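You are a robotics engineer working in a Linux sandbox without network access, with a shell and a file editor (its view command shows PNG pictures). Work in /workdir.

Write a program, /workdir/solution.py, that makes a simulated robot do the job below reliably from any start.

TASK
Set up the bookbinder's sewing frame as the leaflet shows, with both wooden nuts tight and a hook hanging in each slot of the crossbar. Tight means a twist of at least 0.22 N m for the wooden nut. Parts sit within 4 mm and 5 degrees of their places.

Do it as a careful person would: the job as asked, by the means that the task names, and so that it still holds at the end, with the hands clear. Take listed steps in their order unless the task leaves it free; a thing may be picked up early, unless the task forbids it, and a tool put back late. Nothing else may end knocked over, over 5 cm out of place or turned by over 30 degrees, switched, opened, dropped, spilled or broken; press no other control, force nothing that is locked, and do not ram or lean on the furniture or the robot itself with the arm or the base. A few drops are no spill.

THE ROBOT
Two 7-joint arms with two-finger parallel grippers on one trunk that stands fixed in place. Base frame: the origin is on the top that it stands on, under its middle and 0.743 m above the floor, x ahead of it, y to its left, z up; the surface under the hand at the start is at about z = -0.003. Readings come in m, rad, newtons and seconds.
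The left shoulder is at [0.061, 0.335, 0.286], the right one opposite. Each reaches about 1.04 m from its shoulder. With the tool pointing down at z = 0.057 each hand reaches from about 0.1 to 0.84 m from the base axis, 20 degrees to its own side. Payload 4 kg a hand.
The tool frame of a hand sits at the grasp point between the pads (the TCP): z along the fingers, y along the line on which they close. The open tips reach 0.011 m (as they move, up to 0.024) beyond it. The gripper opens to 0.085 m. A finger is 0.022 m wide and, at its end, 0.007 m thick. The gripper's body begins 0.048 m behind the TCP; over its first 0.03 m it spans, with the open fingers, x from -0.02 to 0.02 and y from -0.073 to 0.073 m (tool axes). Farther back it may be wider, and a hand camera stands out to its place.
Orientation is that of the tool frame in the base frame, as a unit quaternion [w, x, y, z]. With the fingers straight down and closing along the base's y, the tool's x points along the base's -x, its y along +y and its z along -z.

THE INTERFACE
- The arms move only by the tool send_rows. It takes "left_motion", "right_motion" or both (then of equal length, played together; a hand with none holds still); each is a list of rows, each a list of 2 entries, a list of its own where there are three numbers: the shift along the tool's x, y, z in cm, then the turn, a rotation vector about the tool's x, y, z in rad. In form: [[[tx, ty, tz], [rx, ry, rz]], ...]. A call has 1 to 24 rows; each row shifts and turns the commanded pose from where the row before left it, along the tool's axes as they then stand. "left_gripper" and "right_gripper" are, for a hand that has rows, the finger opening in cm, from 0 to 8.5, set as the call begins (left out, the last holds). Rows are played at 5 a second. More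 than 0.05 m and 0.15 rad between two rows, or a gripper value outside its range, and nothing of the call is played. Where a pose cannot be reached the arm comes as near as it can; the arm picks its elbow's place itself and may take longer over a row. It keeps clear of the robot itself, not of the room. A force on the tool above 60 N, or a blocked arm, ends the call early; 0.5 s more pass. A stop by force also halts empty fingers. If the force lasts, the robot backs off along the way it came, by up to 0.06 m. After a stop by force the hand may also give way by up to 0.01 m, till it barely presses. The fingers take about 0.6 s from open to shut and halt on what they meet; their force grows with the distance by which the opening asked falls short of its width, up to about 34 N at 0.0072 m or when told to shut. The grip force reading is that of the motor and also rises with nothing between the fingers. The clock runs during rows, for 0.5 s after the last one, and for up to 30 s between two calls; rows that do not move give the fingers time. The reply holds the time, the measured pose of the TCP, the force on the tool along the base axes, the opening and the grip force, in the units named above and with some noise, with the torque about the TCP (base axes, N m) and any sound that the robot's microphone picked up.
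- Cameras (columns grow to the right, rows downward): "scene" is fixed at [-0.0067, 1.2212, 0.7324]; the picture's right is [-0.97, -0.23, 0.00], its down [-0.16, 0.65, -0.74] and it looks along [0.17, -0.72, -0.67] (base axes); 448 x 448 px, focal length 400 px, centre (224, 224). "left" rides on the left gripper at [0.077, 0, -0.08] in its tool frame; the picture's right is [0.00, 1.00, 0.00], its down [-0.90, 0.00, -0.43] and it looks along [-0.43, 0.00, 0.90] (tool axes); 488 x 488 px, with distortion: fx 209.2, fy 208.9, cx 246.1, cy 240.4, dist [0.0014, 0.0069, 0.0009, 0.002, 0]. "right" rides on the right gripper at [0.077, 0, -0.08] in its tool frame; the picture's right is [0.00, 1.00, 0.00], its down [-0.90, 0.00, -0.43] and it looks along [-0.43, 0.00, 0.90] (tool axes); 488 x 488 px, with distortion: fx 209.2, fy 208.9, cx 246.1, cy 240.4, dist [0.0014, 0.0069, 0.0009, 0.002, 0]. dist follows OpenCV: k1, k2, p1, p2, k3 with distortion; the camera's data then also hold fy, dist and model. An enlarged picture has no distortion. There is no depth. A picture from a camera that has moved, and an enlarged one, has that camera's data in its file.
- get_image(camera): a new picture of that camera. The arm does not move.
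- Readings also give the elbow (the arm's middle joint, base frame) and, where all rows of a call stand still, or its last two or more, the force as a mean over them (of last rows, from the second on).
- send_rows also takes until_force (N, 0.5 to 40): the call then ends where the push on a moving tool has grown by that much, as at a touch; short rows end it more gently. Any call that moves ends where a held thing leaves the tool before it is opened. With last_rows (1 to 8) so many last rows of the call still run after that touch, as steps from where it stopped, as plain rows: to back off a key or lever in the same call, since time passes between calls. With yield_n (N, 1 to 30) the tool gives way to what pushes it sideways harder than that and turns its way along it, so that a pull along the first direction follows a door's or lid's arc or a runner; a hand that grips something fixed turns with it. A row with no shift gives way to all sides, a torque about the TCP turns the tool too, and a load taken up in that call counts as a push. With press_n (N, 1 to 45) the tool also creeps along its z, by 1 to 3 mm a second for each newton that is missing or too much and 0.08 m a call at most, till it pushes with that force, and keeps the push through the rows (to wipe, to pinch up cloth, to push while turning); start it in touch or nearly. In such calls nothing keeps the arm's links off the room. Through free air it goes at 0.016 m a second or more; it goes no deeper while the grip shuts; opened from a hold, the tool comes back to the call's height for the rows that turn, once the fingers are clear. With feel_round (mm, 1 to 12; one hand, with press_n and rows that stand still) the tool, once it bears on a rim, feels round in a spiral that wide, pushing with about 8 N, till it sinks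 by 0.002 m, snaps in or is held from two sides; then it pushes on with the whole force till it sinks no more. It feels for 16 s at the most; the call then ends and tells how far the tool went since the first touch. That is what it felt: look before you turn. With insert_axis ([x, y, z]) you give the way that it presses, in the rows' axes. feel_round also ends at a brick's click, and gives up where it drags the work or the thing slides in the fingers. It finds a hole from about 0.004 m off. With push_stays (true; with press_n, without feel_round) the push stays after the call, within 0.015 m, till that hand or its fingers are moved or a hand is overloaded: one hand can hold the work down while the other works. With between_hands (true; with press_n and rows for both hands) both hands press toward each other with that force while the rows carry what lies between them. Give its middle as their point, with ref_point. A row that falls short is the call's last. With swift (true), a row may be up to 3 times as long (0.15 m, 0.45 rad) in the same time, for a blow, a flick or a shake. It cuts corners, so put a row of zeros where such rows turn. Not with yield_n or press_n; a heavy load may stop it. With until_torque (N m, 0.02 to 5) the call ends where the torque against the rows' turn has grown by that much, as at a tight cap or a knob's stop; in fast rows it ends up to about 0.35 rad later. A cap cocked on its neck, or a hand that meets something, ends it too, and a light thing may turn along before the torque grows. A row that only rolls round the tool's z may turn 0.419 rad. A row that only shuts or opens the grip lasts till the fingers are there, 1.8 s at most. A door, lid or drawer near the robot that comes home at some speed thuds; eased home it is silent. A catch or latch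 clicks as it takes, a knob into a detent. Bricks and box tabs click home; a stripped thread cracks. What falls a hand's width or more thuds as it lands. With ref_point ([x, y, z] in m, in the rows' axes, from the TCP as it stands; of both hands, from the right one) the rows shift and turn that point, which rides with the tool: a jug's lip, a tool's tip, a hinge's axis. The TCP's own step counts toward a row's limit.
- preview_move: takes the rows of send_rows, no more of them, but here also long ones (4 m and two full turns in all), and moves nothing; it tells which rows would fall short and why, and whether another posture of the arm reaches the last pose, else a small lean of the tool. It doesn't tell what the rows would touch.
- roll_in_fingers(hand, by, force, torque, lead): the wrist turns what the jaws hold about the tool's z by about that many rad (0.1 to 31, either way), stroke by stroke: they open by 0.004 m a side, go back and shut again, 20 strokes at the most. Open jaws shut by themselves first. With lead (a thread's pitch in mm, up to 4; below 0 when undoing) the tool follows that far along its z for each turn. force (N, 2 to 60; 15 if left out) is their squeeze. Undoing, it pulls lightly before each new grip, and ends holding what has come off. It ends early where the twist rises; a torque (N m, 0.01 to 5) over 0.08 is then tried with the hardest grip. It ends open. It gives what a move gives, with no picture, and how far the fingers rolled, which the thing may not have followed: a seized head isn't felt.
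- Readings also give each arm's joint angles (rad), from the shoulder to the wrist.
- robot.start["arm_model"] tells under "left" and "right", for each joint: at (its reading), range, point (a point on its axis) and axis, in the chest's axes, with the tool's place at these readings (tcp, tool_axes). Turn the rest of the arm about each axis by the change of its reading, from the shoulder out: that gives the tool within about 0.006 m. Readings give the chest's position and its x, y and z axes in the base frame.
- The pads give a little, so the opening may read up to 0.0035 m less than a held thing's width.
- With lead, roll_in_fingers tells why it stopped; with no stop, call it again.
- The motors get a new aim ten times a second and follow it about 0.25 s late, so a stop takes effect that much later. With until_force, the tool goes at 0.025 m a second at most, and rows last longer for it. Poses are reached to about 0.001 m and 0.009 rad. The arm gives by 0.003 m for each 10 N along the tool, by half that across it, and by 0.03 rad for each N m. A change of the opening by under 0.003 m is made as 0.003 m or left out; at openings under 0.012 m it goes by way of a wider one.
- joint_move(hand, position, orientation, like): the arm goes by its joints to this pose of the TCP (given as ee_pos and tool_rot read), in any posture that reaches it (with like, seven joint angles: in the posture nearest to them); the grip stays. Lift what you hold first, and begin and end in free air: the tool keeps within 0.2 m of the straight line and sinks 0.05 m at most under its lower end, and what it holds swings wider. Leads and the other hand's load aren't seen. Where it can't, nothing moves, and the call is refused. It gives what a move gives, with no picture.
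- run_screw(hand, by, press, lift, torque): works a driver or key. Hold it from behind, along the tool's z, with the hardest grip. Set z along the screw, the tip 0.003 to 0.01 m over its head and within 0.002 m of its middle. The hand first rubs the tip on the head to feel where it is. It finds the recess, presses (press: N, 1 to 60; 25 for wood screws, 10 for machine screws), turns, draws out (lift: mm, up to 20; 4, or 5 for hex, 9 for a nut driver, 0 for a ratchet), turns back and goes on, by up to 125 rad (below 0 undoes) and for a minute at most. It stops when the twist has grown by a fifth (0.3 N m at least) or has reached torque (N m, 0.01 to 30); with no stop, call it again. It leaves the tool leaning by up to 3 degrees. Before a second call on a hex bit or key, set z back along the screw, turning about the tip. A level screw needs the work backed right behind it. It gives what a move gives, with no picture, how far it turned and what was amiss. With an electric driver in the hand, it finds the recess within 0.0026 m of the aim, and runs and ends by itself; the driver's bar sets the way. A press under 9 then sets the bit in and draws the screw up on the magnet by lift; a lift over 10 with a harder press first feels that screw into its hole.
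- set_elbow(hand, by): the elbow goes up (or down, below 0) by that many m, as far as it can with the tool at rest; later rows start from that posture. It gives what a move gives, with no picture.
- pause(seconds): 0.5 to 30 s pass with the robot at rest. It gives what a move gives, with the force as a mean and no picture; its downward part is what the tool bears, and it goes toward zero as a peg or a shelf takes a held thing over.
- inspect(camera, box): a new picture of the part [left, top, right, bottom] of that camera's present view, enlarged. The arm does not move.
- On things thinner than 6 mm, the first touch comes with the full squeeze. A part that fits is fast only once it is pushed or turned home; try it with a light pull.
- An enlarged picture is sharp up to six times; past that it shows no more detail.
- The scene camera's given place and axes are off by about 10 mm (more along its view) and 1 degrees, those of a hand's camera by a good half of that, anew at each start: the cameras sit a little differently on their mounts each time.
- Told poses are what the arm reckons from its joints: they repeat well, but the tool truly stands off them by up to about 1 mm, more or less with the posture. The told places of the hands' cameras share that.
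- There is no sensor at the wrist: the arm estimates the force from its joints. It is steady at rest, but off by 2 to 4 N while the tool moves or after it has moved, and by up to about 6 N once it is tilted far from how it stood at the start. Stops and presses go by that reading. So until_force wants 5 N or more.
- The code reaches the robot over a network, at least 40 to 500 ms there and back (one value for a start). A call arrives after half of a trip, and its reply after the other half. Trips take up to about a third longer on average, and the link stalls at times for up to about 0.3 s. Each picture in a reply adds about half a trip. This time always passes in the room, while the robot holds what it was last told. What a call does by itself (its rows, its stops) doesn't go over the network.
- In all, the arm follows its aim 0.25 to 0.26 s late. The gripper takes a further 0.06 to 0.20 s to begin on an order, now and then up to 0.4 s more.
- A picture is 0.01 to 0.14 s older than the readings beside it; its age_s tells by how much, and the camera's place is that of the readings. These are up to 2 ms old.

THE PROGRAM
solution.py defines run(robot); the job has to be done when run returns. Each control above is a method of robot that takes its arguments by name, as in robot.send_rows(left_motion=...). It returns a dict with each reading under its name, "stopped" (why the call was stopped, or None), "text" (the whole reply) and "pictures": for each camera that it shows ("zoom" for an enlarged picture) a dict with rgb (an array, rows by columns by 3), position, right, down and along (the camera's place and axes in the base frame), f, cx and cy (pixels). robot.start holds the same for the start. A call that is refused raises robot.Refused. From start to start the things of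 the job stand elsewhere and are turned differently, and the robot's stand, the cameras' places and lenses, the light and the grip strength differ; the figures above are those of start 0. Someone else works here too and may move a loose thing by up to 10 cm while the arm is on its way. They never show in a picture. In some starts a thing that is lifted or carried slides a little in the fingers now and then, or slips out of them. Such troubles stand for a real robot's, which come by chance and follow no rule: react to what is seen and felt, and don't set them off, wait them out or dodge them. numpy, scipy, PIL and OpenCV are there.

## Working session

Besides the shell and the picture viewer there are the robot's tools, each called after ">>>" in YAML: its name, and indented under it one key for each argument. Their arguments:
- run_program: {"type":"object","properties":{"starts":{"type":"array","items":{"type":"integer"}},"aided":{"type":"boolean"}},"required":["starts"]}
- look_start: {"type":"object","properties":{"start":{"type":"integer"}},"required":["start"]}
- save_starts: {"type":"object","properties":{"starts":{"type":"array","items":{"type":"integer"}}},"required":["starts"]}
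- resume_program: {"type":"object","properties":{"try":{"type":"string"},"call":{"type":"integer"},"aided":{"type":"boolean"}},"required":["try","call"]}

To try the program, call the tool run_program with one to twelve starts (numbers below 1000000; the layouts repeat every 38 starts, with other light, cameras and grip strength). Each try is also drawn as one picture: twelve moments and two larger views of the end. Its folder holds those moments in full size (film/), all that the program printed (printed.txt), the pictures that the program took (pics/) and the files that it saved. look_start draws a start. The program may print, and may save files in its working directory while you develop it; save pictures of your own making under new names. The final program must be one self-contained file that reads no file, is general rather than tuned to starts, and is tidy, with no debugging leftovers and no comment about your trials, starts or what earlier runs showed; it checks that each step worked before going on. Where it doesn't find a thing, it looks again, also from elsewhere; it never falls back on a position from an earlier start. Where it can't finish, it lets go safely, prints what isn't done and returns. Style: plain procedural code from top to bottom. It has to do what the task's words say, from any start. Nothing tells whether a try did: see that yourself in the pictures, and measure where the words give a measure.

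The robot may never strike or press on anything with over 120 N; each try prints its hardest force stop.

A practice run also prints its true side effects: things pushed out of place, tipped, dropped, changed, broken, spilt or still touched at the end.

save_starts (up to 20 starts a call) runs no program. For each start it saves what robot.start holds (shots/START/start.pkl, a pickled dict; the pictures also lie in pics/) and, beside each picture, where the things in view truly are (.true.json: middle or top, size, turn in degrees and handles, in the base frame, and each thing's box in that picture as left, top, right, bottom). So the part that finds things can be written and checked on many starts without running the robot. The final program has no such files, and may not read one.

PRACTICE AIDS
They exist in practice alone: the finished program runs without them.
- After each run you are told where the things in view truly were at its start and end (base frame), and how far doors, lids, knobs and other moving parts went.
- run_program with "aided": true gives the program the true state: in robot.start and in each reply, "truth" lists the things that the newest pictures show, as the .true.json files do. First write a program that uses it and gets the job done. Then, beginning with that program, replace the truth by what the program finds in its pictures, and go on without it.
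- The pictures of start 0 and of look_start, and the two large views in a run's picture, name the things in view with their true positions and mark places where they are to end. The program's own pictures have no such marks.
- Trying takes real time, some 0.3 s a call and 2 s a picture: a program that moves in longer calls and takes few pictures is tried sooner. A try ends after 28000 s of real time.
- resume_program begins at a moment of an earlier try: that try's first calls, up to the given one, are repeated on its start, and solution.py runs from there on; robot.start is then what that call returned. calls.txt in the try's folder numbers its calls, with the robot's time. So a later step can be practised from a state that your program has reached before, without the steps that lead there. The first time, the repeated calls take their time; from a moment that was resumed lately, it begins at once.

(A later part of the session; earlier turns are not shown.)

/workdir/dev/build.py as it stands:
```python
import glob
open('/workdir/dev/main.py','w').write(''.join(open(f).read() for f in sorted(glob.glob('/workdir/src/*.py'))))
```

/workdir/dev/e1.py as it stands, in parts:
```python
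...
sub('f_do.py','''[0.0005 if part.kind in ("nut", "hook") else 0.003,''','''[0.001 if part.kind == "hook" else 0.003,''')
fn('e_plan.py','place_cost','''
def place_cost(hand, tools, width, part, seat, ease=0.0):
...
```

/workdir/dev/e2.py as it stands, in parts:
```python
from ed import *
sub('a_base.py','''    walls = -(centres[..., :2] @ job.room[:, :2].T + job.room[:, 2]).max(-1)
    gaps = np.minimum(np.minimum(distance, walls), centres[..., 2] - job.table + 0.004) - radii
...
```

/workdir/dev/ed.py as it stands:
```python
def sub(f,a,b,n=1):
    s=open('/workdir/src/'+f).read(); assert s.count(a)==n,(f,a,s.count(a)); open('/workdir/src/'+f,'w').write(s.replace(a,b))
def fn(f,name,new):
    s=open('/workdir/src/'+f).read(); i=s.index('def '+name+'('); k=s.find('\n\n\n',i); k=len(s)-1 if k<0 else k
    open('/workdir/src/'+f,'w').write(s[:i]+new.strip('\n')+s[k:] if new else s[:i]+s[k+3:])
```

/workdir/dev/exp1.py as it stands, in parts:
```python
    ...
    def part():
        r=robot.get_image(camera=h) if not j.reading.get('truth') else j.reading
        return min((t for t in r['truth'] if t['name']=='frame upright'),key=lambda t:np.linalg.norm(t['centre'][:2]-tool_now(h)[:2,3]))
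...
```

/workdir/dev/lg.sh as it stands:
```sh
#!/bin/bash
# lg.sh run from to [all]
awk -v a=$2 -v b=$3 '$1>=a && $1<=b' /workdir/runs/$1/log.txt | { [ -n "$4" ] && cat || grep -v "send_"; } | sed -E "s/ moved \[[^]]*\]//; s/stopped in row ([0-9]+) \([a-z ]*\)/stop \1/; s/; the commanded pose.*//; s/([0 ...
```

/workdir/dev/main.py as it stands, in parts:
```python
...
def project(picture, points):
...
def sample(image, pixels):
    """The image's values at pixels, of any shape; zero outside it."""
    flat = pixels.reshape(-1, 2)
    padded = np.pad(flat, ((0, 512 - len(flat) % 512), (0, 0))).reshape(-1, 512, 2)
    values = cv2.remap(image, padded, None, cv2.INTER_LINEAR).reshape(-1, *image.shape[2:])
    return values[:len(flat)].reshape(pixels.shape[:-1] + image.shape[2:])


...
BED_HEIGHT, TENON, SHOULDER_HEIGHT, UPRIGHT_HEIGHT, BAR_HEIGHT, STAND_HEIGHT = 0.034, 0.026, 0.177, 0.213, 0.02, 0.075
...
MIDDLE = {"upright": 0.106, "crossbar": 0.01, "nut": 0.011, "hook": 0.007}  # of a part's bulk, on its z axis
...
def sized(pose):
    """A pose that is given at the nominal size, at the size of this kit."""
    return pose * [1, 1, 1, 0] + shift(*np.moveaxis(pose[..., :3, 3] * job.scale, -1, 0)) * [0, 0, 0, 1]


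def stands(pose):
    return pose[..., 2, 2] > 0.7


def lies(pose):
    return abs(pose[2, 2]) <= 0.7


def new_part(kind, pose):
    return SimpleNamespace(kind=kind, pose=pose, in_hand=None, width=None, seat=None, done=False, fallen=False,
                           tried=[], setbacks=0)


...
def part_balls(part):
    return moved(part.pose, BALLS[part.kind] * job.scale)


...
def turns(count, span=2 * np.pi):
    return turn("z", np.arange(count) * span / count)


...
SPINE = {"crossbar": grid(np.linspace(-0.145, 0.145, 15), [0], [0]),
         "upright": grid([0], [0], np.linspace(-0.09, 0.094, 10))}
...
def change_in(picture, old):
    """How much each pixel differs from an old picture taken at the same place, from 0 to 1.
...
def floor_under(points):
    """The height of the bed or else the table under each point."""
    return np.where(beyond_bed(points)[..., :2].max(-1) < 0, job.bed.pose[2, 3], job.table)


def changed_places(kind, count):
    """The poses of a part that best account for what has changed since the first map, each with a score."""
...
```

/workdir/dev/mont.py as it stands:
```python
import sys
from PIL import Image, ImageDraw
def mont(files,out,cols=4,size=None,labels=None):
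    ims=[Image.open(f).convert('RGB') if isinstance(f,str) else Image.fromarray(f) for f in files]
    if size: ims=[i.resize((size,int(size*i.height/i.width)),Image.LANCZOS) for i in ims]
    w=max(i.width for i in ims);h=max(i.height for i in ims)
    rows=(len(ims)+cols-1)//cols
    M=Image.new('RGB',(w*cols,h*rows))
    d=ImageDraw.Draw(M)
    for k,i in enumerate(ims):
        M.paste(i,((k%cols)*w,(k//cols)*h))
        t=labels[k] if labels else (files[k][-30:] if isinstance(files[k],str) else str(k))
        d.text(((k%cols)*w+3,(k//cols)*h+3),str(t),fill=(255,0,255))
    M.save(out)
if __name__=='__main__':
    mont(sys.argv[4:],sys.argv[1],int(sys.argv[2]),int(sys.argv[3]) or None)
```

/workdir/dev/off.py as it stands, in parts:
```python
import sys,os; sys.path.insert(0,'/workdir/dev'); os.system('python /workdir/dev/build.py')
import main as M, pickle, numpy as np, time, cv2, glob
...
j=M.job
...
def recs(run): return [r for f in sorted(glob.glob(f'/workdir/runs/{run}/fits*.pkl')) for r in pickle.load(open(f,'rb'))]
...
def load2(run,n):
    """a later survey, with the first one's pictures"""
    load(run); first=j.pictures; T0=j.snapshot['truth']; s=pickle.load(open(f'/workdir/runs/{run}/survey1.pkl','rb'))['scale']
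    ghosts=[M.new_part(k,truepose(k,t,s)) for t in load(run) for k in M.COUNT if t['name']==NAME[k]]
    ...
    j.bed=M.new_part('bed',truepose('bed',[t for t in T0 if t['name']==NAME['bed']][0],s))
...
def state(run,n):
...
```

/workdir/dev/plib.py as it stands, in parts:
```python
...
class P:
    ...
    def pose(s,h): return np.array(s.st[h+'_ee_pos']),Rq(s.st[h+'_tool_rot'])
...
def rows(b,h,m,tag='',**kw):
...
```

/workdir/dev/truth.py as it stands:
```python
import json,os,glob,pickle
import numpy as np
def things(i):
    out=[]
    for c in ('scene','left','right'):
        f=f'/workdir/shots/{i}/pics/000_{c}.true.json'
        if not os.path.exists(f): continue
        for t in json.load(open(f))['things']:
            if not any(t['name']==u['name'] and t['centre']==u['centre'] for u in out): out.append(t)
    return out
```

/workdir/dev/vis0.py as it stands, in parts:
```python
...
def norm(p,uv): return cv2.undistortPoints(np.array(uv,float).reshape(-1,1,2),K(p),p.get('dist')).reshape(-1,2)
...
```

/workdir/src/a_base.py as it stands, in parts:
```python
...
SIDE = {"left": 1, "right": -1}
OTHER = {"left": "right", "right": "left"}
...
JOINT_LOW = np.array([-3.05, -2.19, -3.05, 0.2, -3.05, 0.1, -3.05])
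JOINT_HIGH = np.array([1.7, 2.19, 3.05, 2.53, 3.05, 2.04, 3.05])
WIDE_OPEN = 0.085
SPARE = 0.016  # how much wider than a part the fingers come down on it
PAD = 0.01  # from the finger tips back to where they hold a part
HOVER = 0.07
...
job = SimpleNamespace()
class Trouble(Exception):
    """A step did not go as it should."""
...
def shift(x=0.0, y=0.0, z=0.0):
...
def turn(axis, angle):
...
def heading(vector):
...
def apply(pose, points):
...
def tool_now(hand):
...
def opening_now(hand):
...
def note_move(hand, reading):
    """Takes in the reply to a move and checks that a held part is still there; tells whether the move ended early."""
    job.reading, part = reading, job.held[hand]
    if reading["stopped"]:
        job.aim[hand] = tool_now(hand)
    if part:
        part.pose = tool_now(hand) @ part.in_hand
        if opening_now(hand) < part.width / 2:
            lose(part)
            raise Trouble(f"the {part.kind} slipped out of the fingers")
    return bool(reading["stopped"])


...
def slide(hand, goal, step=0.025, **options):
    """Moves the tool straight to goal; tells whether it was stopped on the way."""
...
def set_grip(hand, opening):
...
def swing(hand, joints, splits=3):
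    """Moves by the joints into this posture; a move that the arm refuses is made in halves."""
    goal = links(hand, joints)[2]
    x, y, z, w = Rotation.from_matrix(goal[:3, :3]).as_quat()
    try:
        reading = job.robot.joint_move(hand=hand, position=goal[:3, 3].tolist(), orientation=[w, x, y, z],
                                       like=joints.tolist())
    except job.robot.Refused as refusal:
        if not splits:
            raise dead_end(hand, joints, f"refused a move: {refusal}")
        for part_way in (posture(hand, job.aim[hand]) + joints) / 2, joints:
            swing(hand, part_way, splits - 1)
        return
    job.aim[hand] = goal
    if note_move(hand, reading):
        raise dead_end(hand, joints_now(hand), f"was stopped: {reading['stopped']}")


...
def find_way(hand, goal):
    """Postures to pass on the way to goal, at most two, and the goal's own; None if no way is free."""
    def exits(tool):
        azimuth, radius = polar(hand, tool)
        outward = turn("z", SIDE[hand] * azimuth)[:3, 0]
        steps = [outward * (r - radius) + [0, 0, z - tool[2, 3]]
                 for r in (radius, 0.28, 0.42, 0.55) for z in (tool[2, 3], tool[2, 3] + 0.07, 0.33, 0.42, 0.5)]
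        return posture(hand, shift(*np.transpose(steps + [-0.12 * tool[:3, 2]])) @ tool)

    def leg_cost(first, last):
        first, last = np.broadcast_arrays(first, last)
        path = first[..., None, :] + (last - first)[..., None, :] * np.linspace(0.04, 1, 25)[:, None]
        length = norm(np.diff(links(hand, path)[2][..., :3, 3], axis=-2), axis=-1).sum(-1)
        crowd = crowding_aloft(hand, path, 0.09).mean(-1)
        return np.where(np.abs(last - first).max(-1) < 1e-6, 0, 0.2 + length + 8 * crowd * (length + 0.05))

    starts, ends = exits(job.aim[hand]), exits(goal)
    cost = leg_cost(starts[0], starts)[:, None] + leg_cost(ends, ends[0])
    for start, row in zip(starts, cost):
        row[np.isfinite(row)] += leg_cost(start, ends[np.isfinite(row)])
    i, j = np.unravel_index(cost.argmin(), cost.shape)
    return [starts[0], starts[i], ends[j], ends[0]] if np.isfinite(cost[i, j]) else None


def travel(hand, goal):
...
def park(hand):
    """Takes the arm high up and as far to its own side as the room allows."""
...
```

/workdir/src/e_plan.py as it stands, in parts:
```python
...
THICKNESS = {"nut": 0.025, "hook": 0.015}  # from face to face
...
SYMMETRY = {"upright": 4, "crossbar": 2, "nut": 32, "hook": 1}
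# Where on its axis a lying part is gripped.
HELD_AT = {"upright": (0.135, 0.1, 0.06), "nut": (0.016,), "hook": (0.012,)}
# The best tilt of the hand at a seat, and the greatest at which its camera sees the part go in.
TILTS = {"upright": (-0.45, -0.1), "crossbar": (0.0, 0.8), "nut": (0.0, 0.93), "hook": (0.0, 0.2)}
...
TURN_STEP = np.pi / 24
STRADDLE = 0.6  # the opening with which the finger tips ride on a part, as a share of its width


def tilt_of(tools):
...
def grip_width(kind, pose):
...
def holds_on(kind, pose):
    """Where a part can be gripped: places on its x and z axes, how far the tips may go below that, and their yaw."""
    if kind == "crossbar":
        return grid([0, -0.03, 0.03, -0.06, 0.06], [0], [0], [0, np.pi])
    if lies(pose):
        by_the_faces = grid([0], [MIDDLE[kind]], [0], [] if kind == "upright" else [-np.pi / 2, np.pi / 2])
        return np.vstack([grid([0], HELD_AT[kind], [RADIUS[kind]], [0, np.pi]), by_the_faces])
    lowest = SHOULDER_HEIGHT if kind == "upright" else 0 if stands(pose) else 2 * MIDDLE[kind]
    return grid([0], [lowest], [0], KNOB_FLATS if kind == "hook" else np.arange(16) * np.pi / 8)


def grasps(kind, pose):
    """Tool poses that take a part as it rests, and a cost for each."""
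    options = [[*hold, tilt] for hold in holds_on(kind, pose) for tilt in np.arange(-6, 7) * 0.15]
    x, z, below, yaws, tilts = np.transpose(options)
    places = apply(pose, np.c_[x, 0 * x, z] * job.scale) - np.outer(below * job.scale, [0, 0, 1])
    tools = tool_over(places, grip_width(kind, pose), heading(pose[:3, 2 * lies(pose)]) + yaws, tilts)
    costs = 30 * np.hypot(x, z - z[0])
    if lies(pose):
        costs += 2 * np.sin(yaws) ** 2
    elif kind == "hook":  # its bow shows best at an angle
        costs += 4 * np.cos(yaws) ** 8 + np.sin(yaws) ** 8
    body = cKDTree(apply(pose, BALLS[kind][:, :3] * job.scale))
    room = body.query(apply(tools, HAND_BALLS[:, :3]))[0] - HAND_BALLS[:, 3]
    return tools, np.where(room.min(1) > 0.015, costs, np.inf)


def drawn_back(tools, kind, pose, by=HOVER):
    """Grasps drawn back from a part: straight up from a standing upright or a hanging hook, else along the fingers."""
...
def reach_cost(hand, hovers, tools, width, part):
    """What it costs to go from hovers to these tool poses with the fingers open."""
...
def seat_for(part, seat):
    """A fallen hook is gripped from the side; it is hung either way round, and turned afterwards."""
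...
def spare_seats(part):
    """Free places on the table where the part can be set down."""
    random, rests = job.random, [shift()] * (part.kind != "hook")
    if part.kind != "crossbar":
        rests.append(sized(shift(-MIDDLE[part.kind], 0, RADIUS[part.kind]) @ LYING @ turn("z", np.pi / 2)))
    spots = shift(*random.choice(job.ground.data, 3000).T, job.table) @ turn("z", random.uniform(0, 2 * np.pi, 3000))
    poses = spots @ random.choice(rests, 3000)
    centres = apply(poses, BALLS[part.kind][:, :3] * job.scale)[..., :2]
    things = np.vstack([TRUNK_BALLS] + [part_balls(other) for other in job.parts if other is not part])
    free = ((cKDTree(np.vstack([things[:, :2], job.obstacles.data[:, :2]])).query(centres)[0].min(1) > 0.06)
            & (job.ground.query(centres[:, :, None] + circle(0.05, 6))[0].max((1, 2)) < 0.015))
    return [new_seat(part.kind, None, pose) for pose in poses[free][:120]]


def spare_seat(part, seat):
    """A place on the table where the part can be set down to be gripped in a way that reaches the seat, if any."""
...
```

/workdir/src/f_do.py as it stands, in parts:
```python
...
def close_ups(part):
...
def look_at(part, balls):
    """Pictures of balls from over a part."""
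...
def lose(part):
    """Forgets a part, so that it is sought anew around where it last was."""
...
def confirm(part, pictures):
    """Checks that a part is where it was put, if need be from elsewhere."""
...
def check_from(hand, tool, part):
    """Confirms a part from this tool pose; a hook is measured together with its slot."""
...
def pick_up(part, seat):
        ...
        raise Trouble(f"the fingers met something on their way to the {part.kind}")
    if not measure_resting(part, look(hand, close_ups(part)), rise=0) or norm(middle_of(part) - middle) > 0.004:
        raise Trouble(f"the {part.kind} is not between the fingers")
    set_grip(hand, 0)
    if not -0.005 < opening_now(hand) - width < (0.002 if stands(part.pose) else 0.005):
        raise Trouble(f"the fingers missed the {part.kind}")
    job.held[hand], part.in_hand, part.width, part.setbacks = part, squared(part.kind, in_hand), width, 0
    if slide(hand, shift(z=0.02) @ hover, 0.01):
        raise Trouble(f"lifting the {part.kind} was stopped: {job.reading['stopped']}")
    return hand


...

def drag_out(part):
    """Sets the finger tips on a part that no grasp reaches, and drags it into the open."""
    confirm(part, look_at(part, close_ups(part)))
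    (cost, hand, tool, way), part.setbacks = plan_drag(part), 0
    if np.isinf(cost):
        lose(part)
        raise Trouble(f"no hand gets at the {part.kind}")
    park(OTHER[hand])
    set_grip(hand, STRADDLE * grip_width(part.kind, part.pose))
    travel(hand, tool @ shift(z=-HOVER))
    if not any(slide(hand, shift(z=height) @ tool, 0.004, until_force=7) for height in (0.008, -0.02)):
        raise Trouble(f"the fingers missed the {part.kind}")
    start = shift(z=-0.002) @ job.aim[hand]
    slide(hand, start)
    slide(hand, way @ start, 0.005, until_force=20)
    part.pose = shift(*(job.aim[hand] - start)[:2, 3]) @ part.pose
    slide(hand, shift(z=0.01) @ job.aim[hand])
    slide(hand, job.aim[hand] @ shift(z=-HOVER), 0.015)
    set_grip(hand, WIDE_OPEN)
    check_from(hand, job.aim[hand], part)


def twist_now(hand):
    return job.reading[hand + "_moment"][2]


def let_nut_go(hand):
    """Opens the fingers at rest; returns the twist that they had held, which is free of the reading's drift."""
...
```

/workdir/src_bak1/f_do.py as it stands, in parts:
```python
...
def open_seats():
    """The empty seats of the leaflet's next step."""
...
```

```bash
cd /workdir && rm -rf src_bak3 && cp -r src src_bak3 && cd dev && cat > /tmp/e.py <<'E'
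import sys; sys.path.insert(0,'/workdir/dev')
from ed import *
sub('a_base.py','''    job.reading, part = reading, job.held[hand]
    if reading["stopped"]:
        job.aim[hand] = tool_now(hand)
''','''    job.reading, part = reading, job.held[hand]
    ended_early = bool(reading["stopped"]) or "out of reach" in reading["text"]
    if ended_early:
        job.aim[hand] = tool_now(hand)
''')
sub('a_base.py','''    return bool(reading["stopped"])
''','''    return ended_early
''')
sub('a_base.py','''f"was stopped: {reading['stopped']}")''','''"was stopped on its way")''')
sub('a_base.py','''    starts, ends = exits(job.aim[hand]), exits(goal)
''','''    starts, ends = exits(job.aim[hand]), exits(goal)
    starts[0] = np.clip(starts[0], JOINT_LOW, JOINT_HIGH)
''')
sub('f_do.py','''raise Trouble(f"lifting the {part.kind} was stopped: {job.reading['stopped']}")''','''raise Trouble(f"lifting the {part.kind} was stopped")''')
# grasps with a slant
sub('e_plan.py','''def grasps(kind, pose):
    """Tool poses that take a part as it rests, and a cost for each."""''','''def grasps(kind, pose, skew=0.0):
    """Tool poses that take a part as it rests, and a cost for each."""''')
sub('e_plan.py','''heading(pose[:3, 2 * lies(pose)]) + yaws, tilts)''','''heading(pose[:3, 2 * lies(pose)]) + yaws + skew, tilts)''')
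sub('e_plan.py','''    lowest = SHOULDER_HEIGHT if kind == "upright" else 0 if stands(pose) else 2 * MIDDLE[kind]
''','''    lowest = HELD_ABOVE[kind] if stands(pose) else 2 * MIDDLE[kind]
''')
sub('e_plan.py','''# Where on its axis a lying part is gripped.
HELD_AT = {"upright": (0.135, 0.1, 0.06), "nut": (0.016,), "hook": (0.012,)}
''','''# Where on its axis a lying part is gripped, and how far down the fingers may go on a standing one.
HELD_AT = {"upright": (0.135, 0.1, 0.06), "nut": (0.016,), "hook": (0.012,)}
HELD_ABOVE = {"upright": SHOULDER_HEIGHT, "nut": 0.0, "hook": 0.0012}
''')
sub('e_plan.py','''STRADDLE = 0.6  # the opening with which the finger tips ride on a part, as a share of its width
''','''DRAG_OPENING = {"upright": 0.0144, "crossbar": 0.014, "nut": 0.056, "hook": 0.036}
''')
sub('e_plan.py','''    random, rests = job.random, [shift()] * (part.kind != "hook")
''','''    random, rests = job.random, [shift()] * (part.kind != "hook")
    if part.kind == "nut" and part.pose[2, 2] < -0.7:
        rests = [sized(shift(z=THICKNESS["nut"])) @ turn("x", np.pi)]
''')
fn('e_plan.py','plan_drag','''
def drag_holds(part, hand):
    """The handiest tool poses that pinch a small part or set the finger tips on a long one, and a cost for each."""
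    skews = np.arange(-3, 5) * np.pi / 8
    tools, costs = map(np.array, zip(*(grasps(part.kind, part.pose, skew) for skew in skews)))
    tools, costs = tools.reshape(-1, 4, 4), (costs + 2 * np.abs(skews)[:, None]).ravel()
    if part.kind in SPINE:
        tools = shift(z=0.01) @ tools @ shift(np.clip(tilt_of(tools), -0.011, 0.011), 0, -PAD)
    reach = reach_cost(hand, tools @ shift(z=-HOVER), tools, DRAG_OPENING[part.kind] - SPARE, part)
    best = np.argsort(costs + reach)[:100]
    return tools[best], costs[best]


def plan_drag(part):
    """The cheapest way to drag a part to where it can be gripped: its cost, the hand, its hold and the shift."""
    picks, width, balls = grasps(part.kind, part.pose)[0], grip_width(part.kind, part.pose), part_balls(part)
    holds, options = {hand: drag_holds(part, hand) for hand in SIDE}, []
    for direction in turn("z", heading(part.pose[:3, 2 * lies(part.pose)])) @ turns(16):
        ways = shift(*np.outer(direction[:3, 0], 0.02 * np.arange(10)))
        places = apply(ways, balls[:, :3])
        level = (floor_under(places) == floor_under(places[0])).all(1)
        scraping = np.where(level, 500 * np.maximum(balls[:, 3] - job.obstacles.query(places)[0], 0).max(1), np.inf)
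        for hand, (tools, awkward) in holds.items():
            holding, beside = ways[:, None] @ tools, ways[:, None] @ picks
            dragging = reach_cost(hand, holding @ shift(z=-HOVER), holding, DRAG_OPENING[part.kind] - SPARE, part)
            gripping = reach_cost(hand, beside @ shift(z=-HOVER), beside, width, part).min(1) + 0.2 * np.arange(10)
            costs = np.maximum.accumulate(dragging + scraping[:, None]) + gripping[:, None] + awkward
            costs[:2] = np.inf
            far, k = np.unravel_index(costs.argmin(), costs.shape)
            options.append((costs.min(), hand, tools[k], ways[far]))
    return min(options, key=lambda option: option[0])
''')
fn('f_do.py','drag_out','''
def drag_out(part):
    """Drags a part that no grasp reaches into the open: pinched if it is small, else under the finger tips."""
    confirm(part, look_at(part, close_ups(part)))
    (cost, hand, tool, way), part.setbacks = plan_drag(part), 0
    if np.isinf(cost):
        lose(part)
        raise Trouble(f"no hand gets at the {part.kind}")
    park(OTHER[hand])
    set_grip(hand, DRAG_OPENING[part.kind])
    travel(hand, tool @ shift(z=-HOVER))
    heights = 0.008, -0.02 * (part.kind in SPINE)
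    touched = any(slide(hand, shift(z=height) @ tool, 0.004, until_force=7) for height in heights)
    if part.kind not in SPINE:
        set_grip(hand, 0)
    if opening_now(hand) < 0.002 or (part.kind in SPINE and not touched):
        raise Trouble(f"the fingers missed the {part.kind}")
    start = shift(z=-0.002 if part.kind in SPINE else 0.001) @ job.aim[hand]
    slide(hand, start)
    slide(hand, way @ start, 0.005, until_force=20)
    part.pose = shift(*(job.aim[hand] - start)[:2, 3]) @ part.pose
    set_grip(hand, DRAG_OPENING[part.kind])
    slide(hand, shift(z=0.008) @ job.aim[hand])
    slide(hand, job.aim[hand] @ shift(z=-HOVER), 0.015)
    set_grip(hand, WIDE_OPEN)
    check_from(hand, job.aim[hand], part)
''')
E
python /tmp/e.py && grep -n STRADDLE ../src/*.py; cat > t15.py <<'E'
"""t15.py run:state:kind:time : drag plan for the part measured at that time"""
from off import *
for run,n,kind,tm in [a.split(':') for a in sys.argv[1:]]:
    r=min((r for r in recs(run) if r['kind']==kind and r['pictures']),key=lambda r:abs(r['pictures'][-1][2]['time']-float(tm)))
    state(run,n); part=M.new_part(kind,r['after']); part.fallen=True
    j.parts=[p for p in j.parts if p.kind!=kind or np.linalg.norm((p.pose-part.pose)[:3,3])>(.06 if kind!='hook' else .01)]+[part]; t=time.time()
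    print(run,kind,'scale %.2f'%j.scale,'in bed',(np.linalg.inv(j.bed.pose)@part.pose)[:3,2:].T.round(3).tolist())
    picks,costs=M.grasps(part.kind,part.pose); w=M.grip_width(part.kind,part.pose)
    for hand in M.SIDE:
        c=costs+M.reach_cost(hand,M.drawn_back(picks,kind,part.pose),picks,w,part); T,k=M.drag_holds(part,hand); d=k+M.reach_cost(hand,T@M.shift(z=-M.HOVER),T,M.DRAG_OPENING[kind]-M.SPARE,part)
        print(' ',hand,'grasps',np.isfinite(c).sum(),c.min().round(1),'holds',np.isfinite(d).sum(),d.min().round(1))
    s=M.spare_seat(part,M.seat_for(part,M.open_seats()[0])); print('  spare',s and s.pose[:3,2:].T.round(2).tolist())
    r=M.plan_drag(part)
    print('  drag',r[:2],'tilt %.2f'%M.tilt_of(r[2]),'way in bed',j.bed.pose[:3,:3].T@r[3][:3,3],'tool y in bed',j.bed.pose[:3,:3].T@r[2][:3,1],'%.0f s'%(time.time()-t))
E
grep -B3 -m1 "< plan_drag" ../runs/051_start207/log.txt | cut -c1-150; grep  "state" ../runs/051_start208/log.txt | cut -c1-100 | sed -n 7,12p;  grep -B2 -A14 "plan_drag nut" ../runs/051_start204/log.txt | grep "state\|rest" | cut -c1-150
```

```text
 497.9 > look_at crossbar 
 524.6 rest crossbar sup 0.95 moved [ 0.8 -0.1 -0.2] at [316. -34.   2.] err [ 1.1 -0.2  0.4] yaw -0.3 tilt 0.0/0
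 524.6 > plan_drag crossbar
 524.6 < plan_drag inf left tilt -52 way [0. 0.]
1712.5 !! seek one hook is not to be seen state 6
1984.1 !! put_down the hook slipped out of the fingers state 7
2204.9 !! drag_out the hook is not where it was put state 8
2438.1 !! drag_out the hook is not where it was put state 9
2630.7 !! seek one hook is not to be seen state 10
2933.8 !! pick_up the hook is not where it was state 11
2130.6 rest nut sup 0.66 moved [-0.4 -0.3  1.3] at [285. 200.  14.] err [-0.3  0.2  1.4] yaw -0.4 tilt 161.4/161
2187.8 rest nut sup 0.07 moved [-2.8 -6.1  0.4] at [262. 137.  15.] err [-23.5 -62.5   1.8] yaw 0.4 tilt 160.7/161
2204.7 rest nut sup 0.25 moved [ 1.1  8.4 -0.6] at [265. 152.  14.] err [-19.7 -48.    0.9] yaw -0.2 tilt 160.6/161
2204.7 !! drag_out the nut is not where it was put state 9
```

```bash
cd /workdir/dev && python t15.py 051_start207:2:crossbar:524.6 051_start208:8:hook:2151 051_start208:9:hook:2382 051_start204:9:nut:2130.6 051_start206:8:nut:1514
```

```text
051_start207 crossbar scale 1.07 in bed [[0.0, 0.0, 1.0], [0.002, 0.069, -0.036]]
  left grasps 0 inf holds 100 2.4
  right grasps 0 inf holds 100 2.4
  spare None
  drag (3.917991701578356, 'left') tilt 0.45 way in bed [0.0001 0.06   0.    ] tool y in bed [0.0011 1.     0.    ] 19 s
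051_start208 hook scale 0.93 in bed [[-0.819, 0.556, 0.144], [0.163, 0.051, -0.022]]
  left grasps 0 inf holds 0 inf
  right grasps 0 inf holds 0 inf
  spare None
  drag (inf, 'left') tilt -0.90 way in bed [0. 0. 0.] tool y in bed [-0.9793  0.2025  0.    ] 8 s
051_start208 hook scale 0.93 in bed [[-0.73, 0.672, 0.123], [-0.013, -0.003, 0.007]]
  left grasps 1 7.4 holds 5 5.8
  right grasps 0 inf holds 1 7.9
  spare None
  drag (11.816939014899194, 'left') tilt -0.90 way in bed [-0.0168  0.0363  0.    ] tool y in bed [0.6775 0.7355 0.    ] 8 s
051_start204 nut scale 1.04 in bed [[0.319, 0.021, -0.948], [0.198, -0.103, -0.008]]
  left grasps 1 7.5 holds 8 7.5
  right grasps 0 inf holds 0 inf
  spare [[-0.0, -0.0, -1.0], [0.25, 0.02, 0.03]]
  drag (19.29697916225478, 'left') tilt 0.75 way in bed [-0.0017 -0.04    0.    ] tool y in bed [-0.0418 -0.9991  0.    ] 19 s
051_start206 nut scale 0.93 in bed [[0.0, 0.0, -1.0], [0.109, 0.069, -0.009]]
  left grasps 15 1.6 holds 100 1.6
  right grasps 11 1.6 holds 88 1.6
  spare [[0.0, -0.0, -1.0], [0.42, 0.04, 0.02]]
  drag (3.1263574474732976, 'left') tilt 0.45 way in bed [-0.0283  0.0282  0.    ] tool y in bed [-1.     -0.0019  0.    ] 21 s
```

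```bash
cd /workdir/dev && cat > pv.py <<'E'
"""pv.py run:time ... : last wide and zoomed picture of the fit nearest to that time"""
from off import *
ims=[]
for a in sys.argv[1:]:
    run,tm=a.split(':')
    r=min((r for r in recs(run) if r['pictures']),key=lambda r:abs(r['pictures'][-1][2]['time']-float(tm)))
    ims+=[r['pictures'][len(r['pictures'])//2 if len(r['pictures'])>3 else 0][1]['rgb']]
mont(ims,'/tmp/a.png',min(3,len(ims)))
E
python pv.py 051_start208:2151 051_start208:2382 051_start204:2130; cat ../runs/051_start204/printed.txt | tail -12;  t=$(grep "TEST DROP hook" ../runs/051_start204/log.txt | head -1 | awk '{print $1}'); ./lg.sh 051_start204 $t 9999 | grep -v "NUT\|> \|base\|held\|< " | sed -E 's/ M \[[^]]*\]//; s/ yaw [-0-9.]*//' | cut -c1-110 | head -70
```

```text
Trouble: one hook is not to be seen
Trouble: one hook is not to be seen
Trouble: one hook is not to be seen
Trouble: one hook is not to be seen
Trouble: one hook is not to be seen
Trouble: the hook is not where it was
Trouble: one hook is not to be seen
Trouble: the hook is not where it was
Trouble: one hook is not to be seen
Trouble: one hook is not to be seen
Trouble: one hook is not to be seen
Not done: 3 of 3 hook(s) not fitted
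2499.1 TEST DROP hook [474.7 356.9 318.2]
2502.2 !! put_down the hook slipped out of the fingers state 10
2582.0 suspect 11 hook 210 at [535. 339. 194.] err [ 99.5 10.4 152.7] tilt 0.0/82
2582.0 suspect 11 hook 210 at [493. 289. 194.] err [ 57.1 -40. 152.7] tilt 0.0/82
2582.0 suspect 11 hook 42 at [569. 91. 51.] err [ 132.5 -237.6 9.7] tilt 0.0/82
2680.2 !! seek one hook is not to be seen state 11
2792.1 suspect 12 hook 42 at [825. 209. -17.] err [ 389.5 -119.5 -57.9] tilt 0.0/82
2792.1 suspect 12 hook 210 at [535. 339. 194.] err [ 99.5 10.4 152.7] tilt 0.0/82
2792.1 suspect 12 hook 210 at [493. 289. 194.] err [ 57.1 -40. 152.7] tilt 0.0/82
2896.2 !! seek one hook is not to be seen state 12
3032.5 suspect 13 hook 42 at [622. 255. -18.] err [186.3 -74. -59.4] tilt 0.0/82
3032.5 suspect 13 hook 42 at [559. 79. 14.] err [ 123.1 -249.7 -26.6] tilt 0.0/82
3032.5 suspect 13 hook 42 at [761. 249. -17.] err [325.4 -79.9 -58.3] tilt 0.0/82
3103.1 !! seek one hook is not to be seen state 13
3227.0 suspect 14 hook 42 at [148. 159. 48.] err [-10.9 -1.9 -8.5] tilt 0.0/0
3227.0 suspect 14 hook 42 at [533. 75. -9.] err [ 96.8 -253.7 -50.1] tilt 0.0/82
3227.0 suspect 14 hook 210 at [535. 339. 194.] err [ 99.5 10.4 152.7] tilt 0.0/82
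3263.4 rest hook sup 0.60 at [154. 144. 105.] err [ -5. -17.1 48.1] tilt 134.0/0
3345.7 !! seek one hook is not to be seen state 14
3472.7 suspect 15 hook 42 at [844. 231. -15.] err [408.2 -98.5 -55.7] tilt 0.0/82
3472.7 suspect 15 hook 42 at [695. 355. -18.] err [258.5 26.5 -59.4] tilt 0.0/82
3472.7 suspect 15 hook 42 at [ 3. -181. 10.] err [-105.6 -314.7 -46.6] tilt 90.0/0
3568.0 !! seek one hook is not to be seen state 15
3678.4 suspect 16 hook 42 at [547. 99. -11.] err [ 111.2 -230.5 -52. ] tilt 0.0/82
3678.4 suspect 16 hook 42 at [616. 245. -18.] err [180.3 -83.9 -58.9] tilt 0.0/82
3678.4 suspect 16 hook 42 at [634. 273. -18.] err [198.3 -56.5 -59.2] tilt 0.0/82
3802.3 !! seek one hook is not to be seen state 16
3907.9 suspect 17 hook 42 at [589. 158. -6.] err [ 152.9 -171.5 -47.3] tilt 0.0/82
3907.9 suspect 17 hook 42 at [ 50. -219. 9.] err [ -58.7 -352.8 -48.2] tilt 90.0/0
3907.9 suspect 17 hook 42 at [ 126. -114. 12.] err [ 17.2 -247.6 -45.3] tilt 90.0/0
4010.2 !! seek one hook is not to be seen state 17
4123.1 suspect 18 hook 42 at [589. 157. -2.] err [ 152.8 -172. -43. ] tilt 0.0/82
4123.1 suspect 18 hook 42 at [ 19. -103. 10.] err [ -89.6 -237.3 -47.1] tilt 90.0/0
4123.1 suspect 18 hook 42 at [ 53. -142. 9.] err [ -55.8 -276.3 -48.1] tilt 90.0/0
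4185.6 rest hook sup 0.69 at [ 58. -133. -9.] err [ -51.1 -267.2 -65.5] tilt 42.3/0
4207.1 rest hook sup 0.83 at [159. 161. 58.] err [-0.4 -0.3 0.6] tilt 0.0/0
4214.2 rest hook sup 0.94 at [159. 161. 58.] err [-0.3 -0.4 0.6] tilt 0.0/0
4231.9 TEST DROP hook [512.8 222. 318.5]
4234.8 !! put_down the hook slipped out of the fingers state 18
4322.6 suspect 19 hook 42 at [568. 193. 9.] err [-1.6 -0.6 4.4] tilt 90.0/82
4322.6 suspect 19 hook 210 at [451. 239. 194.] err [ 14.8 -90.4 152.7] tilt 0.0/82
4322.6 suspect 19 hook 42 at [588. 205. 6.] err [17.6 10.8 0.7] tilt 0.0/82
4349.7 rest hook sup 0.78 at [569. 194. 3.] err [-0.6 -0.1 -1.7] tilt 82.8/82
4387.4 rest hook sup 0.33 at [125. 135. 58.] err [16.1 0.8 1.2] tilt 0.0/0
4387.4 !! pick_up the hook is not where it was state 19
4444.2 suspect 20 hook 42 at [620. 188. -18.] err [ 50.2 -5.6 -23.3] tilt 0.0/82
4444.2 suspect 20 hook 42 at [569. 149. 25.] err [ -0.9 -45.5 20.3] tilt 0.0/82
4444.2 suspect 20 hook 42 at [ 18. -120. 9.] err [ -91.5 -254.2 -47.7] tilt 90.0/0
4578.5 !! seek one hook is not to be seen state 20
4695.2 suspect 21 hook 1 at [109. 133. 59.] err [-0.1 -0.7 2.1] tilt 0.0/0
4695.2 suspect 21 hook 42 at [ 87. -118. 9.] err [ -22.2 -251.7 -47.9] tilt 90.0/0
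4695.2 suspect 21 hook 42 at [591. 172. -18.] err [ 20.6 -21.9 -22.7] tilt 0.0/82
4732.8 rest hook sup 0.86 at [110. 133. 60.] err [ 0.6 -0.8 2.6] tilt 0.0/0
4749.3 rest hook sup 0.88 at [109. 134. 58.] err [0.4 0.2 1.4] tilt 0.0/0
4756.4 rest hook sup 0.79 at [109. 135. 58.] err [0.4 0.6 1.4] tilt 0.0/0
4769.3 TEST DROP hook [242.3 166.2 236. ]
4772.2 !! put_down the hook slipped out of the fingers state 21
4820.8 suspect 22 hook 42 at [257. 172. 10.] err [-0.2 -0.6 1. ] tilt 90.0/91
4820.8 suspect 22 hook 42 at [592. 173. -18.] err [ 21.9 -20.6 -23.4] tilt 0.0/82
4820.8 suspect 22 hook 42 at [578. 78. -18.] err [ 7.5 -115.6 -23.4] tilt 0.0/82
4851.8 rest hook sup 0.73 at [257. 174. 9.] err [ 0. 0.5 -0.3] tilt 92.1/91
4895.1 rest hook sup 0.52 at [ 55. -131. -6.] err [-201.6 -303.9 -14.9] tilt 41.9/91
4895.1 !! pick_up the hook is not where it was state 22
4930.5 suspect 23 hook 42 at [533. 41. -18.] err [ -37. -153.2 -23.3] tilt 0.0/82
4930.5 suspect 23 hook 42 at [549. 61. -18.] err [ -20.7 -133. -23.4] tilt 0.0/82
4930.5 suspect 23 hook 42 at [-169. 160. 12.] err [-426.5 -12.7 3.3] tilt 90.0/91
5037.0 !! seek one hook is not to be seen state 23
5161.1 suspect 24 hook 42 at [499. 5. 50.] err [ -71.1 -189.5 44.7] tilt 0.0/82
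5161.1 suspect 24 hook 42 at [191. -38. 11.] err [ -66.1 -210.8 1.6] tilt 90.0/91
5161.1 suspect 24 hook 42 at [112. -48. 11.] err [-144.7 -220.9 1.7] tilt 90.0/91
```

View /tmp/a.png

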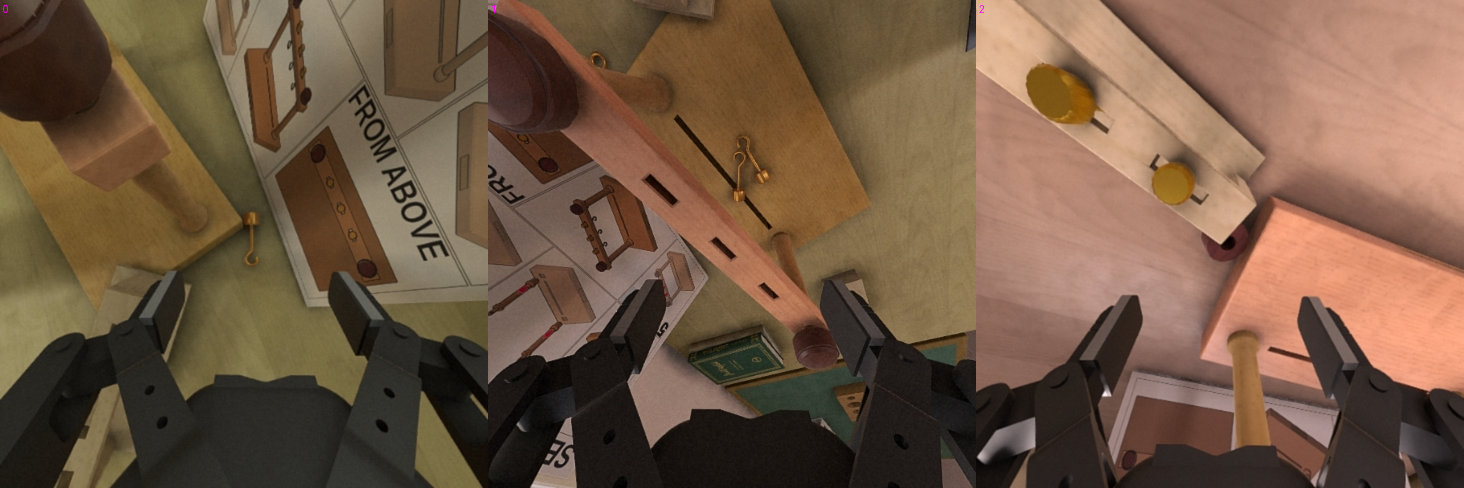

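```bash
cd /workdir/dev && cat t11.py; sed -n '/^def clear_of/,/^$/p;/^def survey_stations/,/^def begin/p' ../src/b_see.py; grep -n "^def " ../src/b_see.py
```

```text
"""rank of the true part among changed_places, over all recorded searches"""
from off import *
import re,os
from multiprocessing import Pool
from wrap import CENTRE
def cases():
    out=[]
    for f in sorted(glob.glob('/workdir/runs/0[2-9]*/log.txt')):
        run=f.split('/')[3]; txt=open(f).read()
        if 'stock' not in txt or run<'026': continue
        seen=[]
        for n,kind in dict.fromkeys(re.findall(r'suspect (\d+) (\w+)',txt)):
            p=f'/workdir/runs/{run}/survey{n}.pkl'
            if not os.path.exists(p): continue
            d=pickle.load(open(p,'rb'))
            if d['reading'] is None or d['reading']['time']<float(re.search(r'(\S+) stock',txt)[1])+5: continue
            known=[M.apply(P,np.array([CENTRE[k]])*d['scale'])[0] for k,P in d['parts'] if k==kind]
            ts=[t for t in d['truth'] if t['name']==NAME[kind] and all(np.linalg.norm(c-t['centre'])>.012 for c in known+seen)]
            if len(ts)==1 and ts[0]['centre'][2]<.15: seen.append(np.array(ts[0]['centre'])); out.append((run,n,kind,ts[0]))
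    return out
def one(c):
    run,n,kind,t=c; cv2.setNumThreads(1)
    try: load2(run,n)
    except Exception as e: return -1,0,0
    t0=time.time(); S=M.changed_places(kind,4)
    for k,e in enumerate(S):
        P=e[2] if len(e)>2 else M.tumbles(kind,e[0]); C=M.apply(P,np.array([CENTRE[kind]])*j.scale)[:,0]; tilt=np.degrees(np.arccos(P[:,2,2].clip(-1,1)))
        d=np.linalg.norm(C-t['centre'],axis=1); dt=np.abs(tilt-t['tilt']); dt=np.minimum(dt,np.abs(180-tilt-t['tilt'])) if kind=='crossbar' else dt
        if ((d<(.015 if kind in M.SPINE else .018))&((dt<10)|(kind not in M.SPINE))).any(): return k,e[1],time.time()-t0
    return 9,S[0][1] if S else 0,time.time()-t0
if __name__=='__main__':
    if not os.path.exists('cases.pkl') or 'new' in sys.argv: pickle.dump(cases(),open('cases.pkl','wb'))
    C=[c for c in pickle.load(open('cases.pkl','rb')) if c[2] in sys.argv or not set(M.COUNT)&set(sys.argv)]
    R=Pool(2).map(one,C,1)
    for kind in M.COUNT:
        E=[(c,r) for c,r in zip(C,R) if c[2]==kind]
        if E: print(kind,''.join(str(r[0]) if r[0]>=0 else '-' for c,r in E),'%.0fs'%np.mean([r[2] for c,r in E]),[(c[0].replace('_start','_'),c[1],c[3]['tilt']) for c,r in E if r[0]==9])
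def clear_of(picture, balls, margin):
    """Marks the pixels that look past these balls (x, y, z, radius)."""
    centres = apply(inv(picture.pose), balls[:, :3])
    clear = (centres**2).sum(1) - (sight_lines(picture, 4) @ centres.T) ** 2 > (balls[:, 3] + margin) ** 2
    return np.pad(cv2.resize(np.uint8(clear.all(-1)), (picture.size,) * 2)[3:-3, 3:-3], 3)

5:def new_picture(hand, data):
17:def sight_lines(picture, step=1):
23:def clear_of(picture, balls, margin):
30:def mask_fingers(picture):
36:def snap(hand):
40:def look(hand, balls):
54:def project(picture, points):
65:def sample(image, pixels):
73:def log_colours(picture, pixels=None):
78:def plane(xs, ys, z):
82:def texture(picture, points):
91:def calibrate(hand, pictures):
131:def stereo(first, second, focal=200, half=300):
152:def add_to_map(picture):
168:def rebuild_map():
187:def first_look(hand):
203:def sweep(hand, spot, reach):
230:def survey(spot=(0, 0), reach=9.0):
245:def begin(robot):
```

```bash
cd /workdir/dev && sed -n '1,52p;152,258p' ../src/b_see.py
```

```text
# ---------------------------------------------------------------- pictures

def new_picture(hand, data):
    told = shift(*data["position"])
    told[:3, :3] = Rotation.from_matrix(np.column_stack([data["right"], data["down"], data["along"]])).as_matrix()
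    rgb = np.asarray(data["rgb"], np.uint8)
    picture = SimpleNamespace(
        hand=hand, told=told, pose=told @ job.mount[hand], rgb=rgb, size=len(rgb),
        focal=np.array([data["f"], data.get("fy", data["f"])]), centre=np.array([data["cx"], data["cy"]]) - 0.5,
        distortion=data.get("dist", [0] * 5), tool=tool_now(hand), aim=job.aim[hand], opening=opening_now(hand))
    mask_fingers(picture)
    return picture


def sight_lines(picture, step=1):
    """Unit vectors in the camera's frame through the middles of squares of step by step pixels."""
    pixels = np.indices((picture.size // step,) * 2).T * step + (step - 1) / 2
    return unit(np.dstack([(pixels - picture.centre) / picture.focal, np.ones(pixels.shape[:2])]))


def clear_of(picture, balls, margin):
    """Marks the pixels that look past these balls (x, y, z, radius)."""
    centres = apply(inv(picture.pose), balls[:, :3])
    clear = (centres**2).sum(1) - (sight_lines(picture, 4) @ centres.T) ** 2 > (balls[:, 3] + margin) ** 2
    return np.pad(cv2.resize(np.uint8(clear.all(-1)), (picture.size,) * 2)[3:-3, 3:-3], 3)


def mask_fingers(picture):
    """Marks the pixels that look past the whole hand, and those that look past its palm."""
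    balls = moved(picture.tool, finger_balls(picture.opening))
    picture.free, picture.past_palm = clear_of(picture, balls, 0.002), clear_of(picture, balls[-1:], 0.002)


def snap(hand):
    return new_picture(hand, job.robot.get_image(camera=hand)["pictures"][hand])


def look(hand, balls):
    """A picture and an enlargement of each of these balls (x, y, z, radius), taken once the arm has settled."""
    job.reading = job.robot.pause(seconds=0.5)
    pictures = [snap(hand)]
    for ball in np.array(balls):
        wide = pictures[0]
        depth = max(apply(inv(wide.pose), ball[None, :3])[0, 2], 0.02)
        half = np.clip(wide.focal[0] * ball[3] / depth, wide.size / 12, wide.size / 3)
        middle = np.clip(project(wide, ball[:3]), half, wide.size - half)
        reply = job.robot.inspect(camera=hand, box=np.r_[middle - half, middle + half].round().astype(int).tolist())
        pictures.append(new_picture(hand, reply["pictures"]["zoom"]))
    return pictures

def add_to_map(picture):
    """Pairs a picture with its nearest forerunners and notes the voxels that they show."""
    apart = [norm(picture.pose[:2, 3] - other.pose[:2, 3]) for other in job.pictures]
    arms = np.vstack([arm_balls(hand, joints_now(hand), WIDE_OPEN, load_balls(hand)) for hand in SIDE] + [TRUNK_BALLS])
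    depth = np.full((picture.size // 4,) * 2, 9, np.float32)
    for k in [k for k in np.argsort(apart) if 0.06 < apart[k] < 0.24][:3]:
        points = stereo(picture, job.pictures[k])
        column, row = (project(picture, points) / 4).astype(int).T
        np.minimum.at(depth, (row, column), norm(points - picture.pose[:3, 3], axis=1))
        voxels = np.unique(np.round(points / VOXEL).astype(np.int16), axis=0)
        on_robot = (norm(voxels[:, None] * VOXEL - arms[:, :3], axis=-1) < arms[:, 3] + 0.035).any(1)
        job.votes.append(voxels[~on_robot])
    picture.depth = cv2.erode(depth % 9, np.ones((2, 2)))
    job.pictures.append(picture)


def rebuild_map():
    """A voxel counts if two pairs saw it and few pictures saw through it; the room ends where the table does."""
    voxels, votes = np.unique(np.vstack(job.votes), axis=0, return_counts=True)
    points, votes = voxels[votes > 1] * VOXEL, votes[votes > 1]
    seen_through = sum(sample(picture.depth, project(picture, points) / 4 - 0.5)
                       > norm(points - picture.pose[:3, 3], axis=1) + 0.04 for picture in job.pictures)
    points = points[seen_through < votes / 2]
    points = points[cKDTree(points).query(points, 8)[0][:, -1] < 0.025]
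    on_part = cKDTree(np.vstack(job.erased)).query(points)[0] < 0.036
    rails = [apply(hook.pose, RAIL * job.scale) for hook in parts_of("hook") if stands(hook.pose) and not hook.seat]
    points = np.vstack([points[~on_part | (points[:, 2] < job.table + 0.012)], *rails])
    height = points[:, 2] - job.table
    job.cloud = points
    level = np.median(height[cKDTree(points[:, :2]).query(points[:, :2], 25)[1]], 1)
    job.obstacles = cKDTree(points[(height > 0.045) | (np.minimum(height, level) > 0.018)])
    job.ground = cKDTree(points[(np.abs(height) < 0.016) & (level < 0.018), :2])
    job.room = ConvexHull(np.vstack([job.known_free, job.ground.data])).equations


def first_look(hand):
    """Rolls and tilts the hand above where it starts, which calibrates its camera and begins the map."""
    azimuth, radius = polar(hand, job.aim[hand])
    radius, way = min(radius, 0.48), np.sign(-joints_now(hand)[6])
    views = [(0, roll * way, 0) for roll in (2.4, 1.2, 0, -1.2, -2.4)]
    views += [(-0.09, -2.1 * way, -0.45), (-0.06, -1.57 * way, -0.3), (-0.1, -1.0 * way, 0.45), (-0.12, -1.57 * way, 0)]
    pictures = []
    for nearer, roll, tilt in views:
        swing(hand, posture(hand, station(hand, azimuth, radius + nearer, SURVEY_HEIGHT, roll, tilt)))
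        pictures.append(snap(hand))
    calibrate(hand, pictures)
    for picture in pictures:
        add_to_map(picture)
    rebuild_map()


def sweep(hand, spot, reach):
    """Takes pictures from high above every free stretch of the table within reach of spot.

    Later sweeps go to the places of the first, so that the pictures can be compared; after two in vain, elsewhere.
    """
    sideways = np.copysign(1.57 - 0.6 * ((job.in_vain + 1) // 3 % 3), -joints_now(hand)[6])
    poses = np.array([station(hand, azimuth, radius, SURVEY_HEIGHT, roll, tilt)
                      for radius, roll, tilt in ((0.3, sideways, 0), (0.44, sideways, 0), (0.6, 0, 0.45))
                      for azimuth in np.arange(-0.9, 1.7, 0.07 / radius)])
    if job.first_pictures and job.in_vain % 3 < 2:
        poses = np.array([old.aim for old in job.first_pictures if old.hand == hand])
    while len(poses):
        eyes = (poses @ CAMERA)[:, :2, 3]
        fresh = cKDTree([(9, 9)] + [picture.pose[:2, 3] for picture in job.pictures]).query(eyes)[0] > 0.12
        wanted = fresh & (job.ground.query(eyes)[0] < 0.12) & (norm(eyes - spot, axis=1) < reach)
        wanted &= crowding(hand, posture(hand, poses), WIDE_OPEN, 0.09, both_arms=False) < 0.3
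        if not wanted.any():
            break
        k = np.where(wanted, norm(posture(hand, poses) - joints_now(hand), axis=1), np.inf).argmin()
        park(OTHER[hand])
        if find_way(hand, poses[k]):
            travel(hand, poses[k])
            add_to_map(snap(hand))
            rebuild_map()
        poses = np.delete(poses, k, 0)


def survey(spot=(0, 0), reach=9.0):
    """Maps the table within reach of spot anew; the first time, the cameras are calibrated too."""
    if job.first_pictures:
        job.votes, job.pictures = [np.round(job.cloud / VOXEL).astype(np.int16)] * 4, []
        job.erased = [np.zeros((0, 3))] + [part_balls(part)[:, :3] for part in job.parts]
    else:
        for hand in SIDE:
            slide(hand, shift(z=SURVEY_HEIGHT - job.aim[hand][2, 3]) @ job.aim[hand], 0.04)
        for hand in SIDE:
            first_look(hand)
    for hand in sorted(SIDE, key=lambda hand: norm(job.aim[hand][:2, 3] - spot)) if job.first_pictures else SIDE:
        sweep(hand, spot, reach)
    job.in_vain, job.first_pictures = job.in_vain + 1, job.first_pictures or job.pictures


def begin(robot):
    job.robot, job.reading = robot, robot.start
    job.aim = {hand: tool_now(hand) for hand in SIDE}
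    job.mount = {hand: np.eye(4) for hand in SIDE}
    job.held = {hand: None for hand in SIDE}
    job.parts, job.pictures, job.votes, job.erased = [], [], [], [np.zeros((0, 3))]
    job.table, job.scale, job.in_vain, job.random = 0.0, 1.0, 0, np.random.default_rng(0)
    job.bed, job.bed_missed, job.doubts, job.lost_at = None, False, [], None
    job.parked = {hand: False for hand in SIDE}
    job.dead_ends = {hand: [] for hand in SIDE}
    job.first_pictures, job.first_places = [], np.zeros((0, 4))
    around = turn("z", np.arange(8) * np.pi / 4)[:, :2, 0]
    job.known_free = np.vstack([job.aim[hand][:2, 3] + 0.15 * around for hand in SIDE]
                               + [SHOULDER[hand][:2] + [-0.15, 0] + 0.3 * around for hand in SIDE])
```

```bash
cd /workdir/dev && cat > cv.py <<'E'
"""cv.py run survey x y z : crops of new picture, old picture and change round a point"""
from off import *
run,n=sys.argv[1:3]; P=np.array([[float(x) for x in sys.argv[3:6]]])/1000; load2(run,n); rows=[[],[],[]]
for p in sorted(j.pictures,key=lambda p:np.linalg.norm(p.pose[:3,3]-P)):
    u=M.project(p,P)
    if not M.sample(p.free,u)[0]: continue
    olds=[o for o in j.first_pictures if np.linalg.norm(o.pose-p.pose)<.04]
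    print(p.pose[:3,3],len(olds),end='; ')
    if olds and len(rows[0])<7:
        c=M.change_in(p,olds[0])
        for row,im in zip(rows,(p.rgb,olds[0].rgb,np.uint8(np.dstack([c]*3)*400).clip(0,255))): row.append(cv2.resize(cv2.getRectSubPix(im,(64,64),tuple(map(float,u[0]))),None,fx=3,fy=3))
cv2.imwrite('/tmp/a.png',np.vstack([np.hstack(r) for r in rows])[...,::-1])
print(); print([((p[:3,3]*1000).round().tolist(),round(s,3)) for p,s in M.changed_places(sys.argv[6],8)])
E
python cv.py 051_start204 11 436 329 41 hook
```

```text
[0.5026 0.2724 0.4951] 1; [0.3611 0.2586 0.4951] 1; [0.3923 0.556  0.4955] 1; [0.5443 0.5665 0.4955] 1; [0.3152 0.1111 0.5034] 1; [0.7005 0.3501 0.5238] 1; [0.4349 0.0263 0.5035] 1; [0.6881 0.2017 0.5238] 1; [0.6789 0.4976 0.5232] 1; 
[([171.0, 162.0, 67.0], 0.436), ([693.0, 359.0, 2.0], 0.43), ([567.0, 100.0, 75.0], 0.428), ([739.0, -2.0, 10.0], 0.409), ([146.0, 160.0, 65.0], 0.405), ([604.0, 134.0, 76.0], 0.405), ([558.0, 76.0, 44.0], 0.405), ([642.0, 118.0, 2.0], 0.401)]
```

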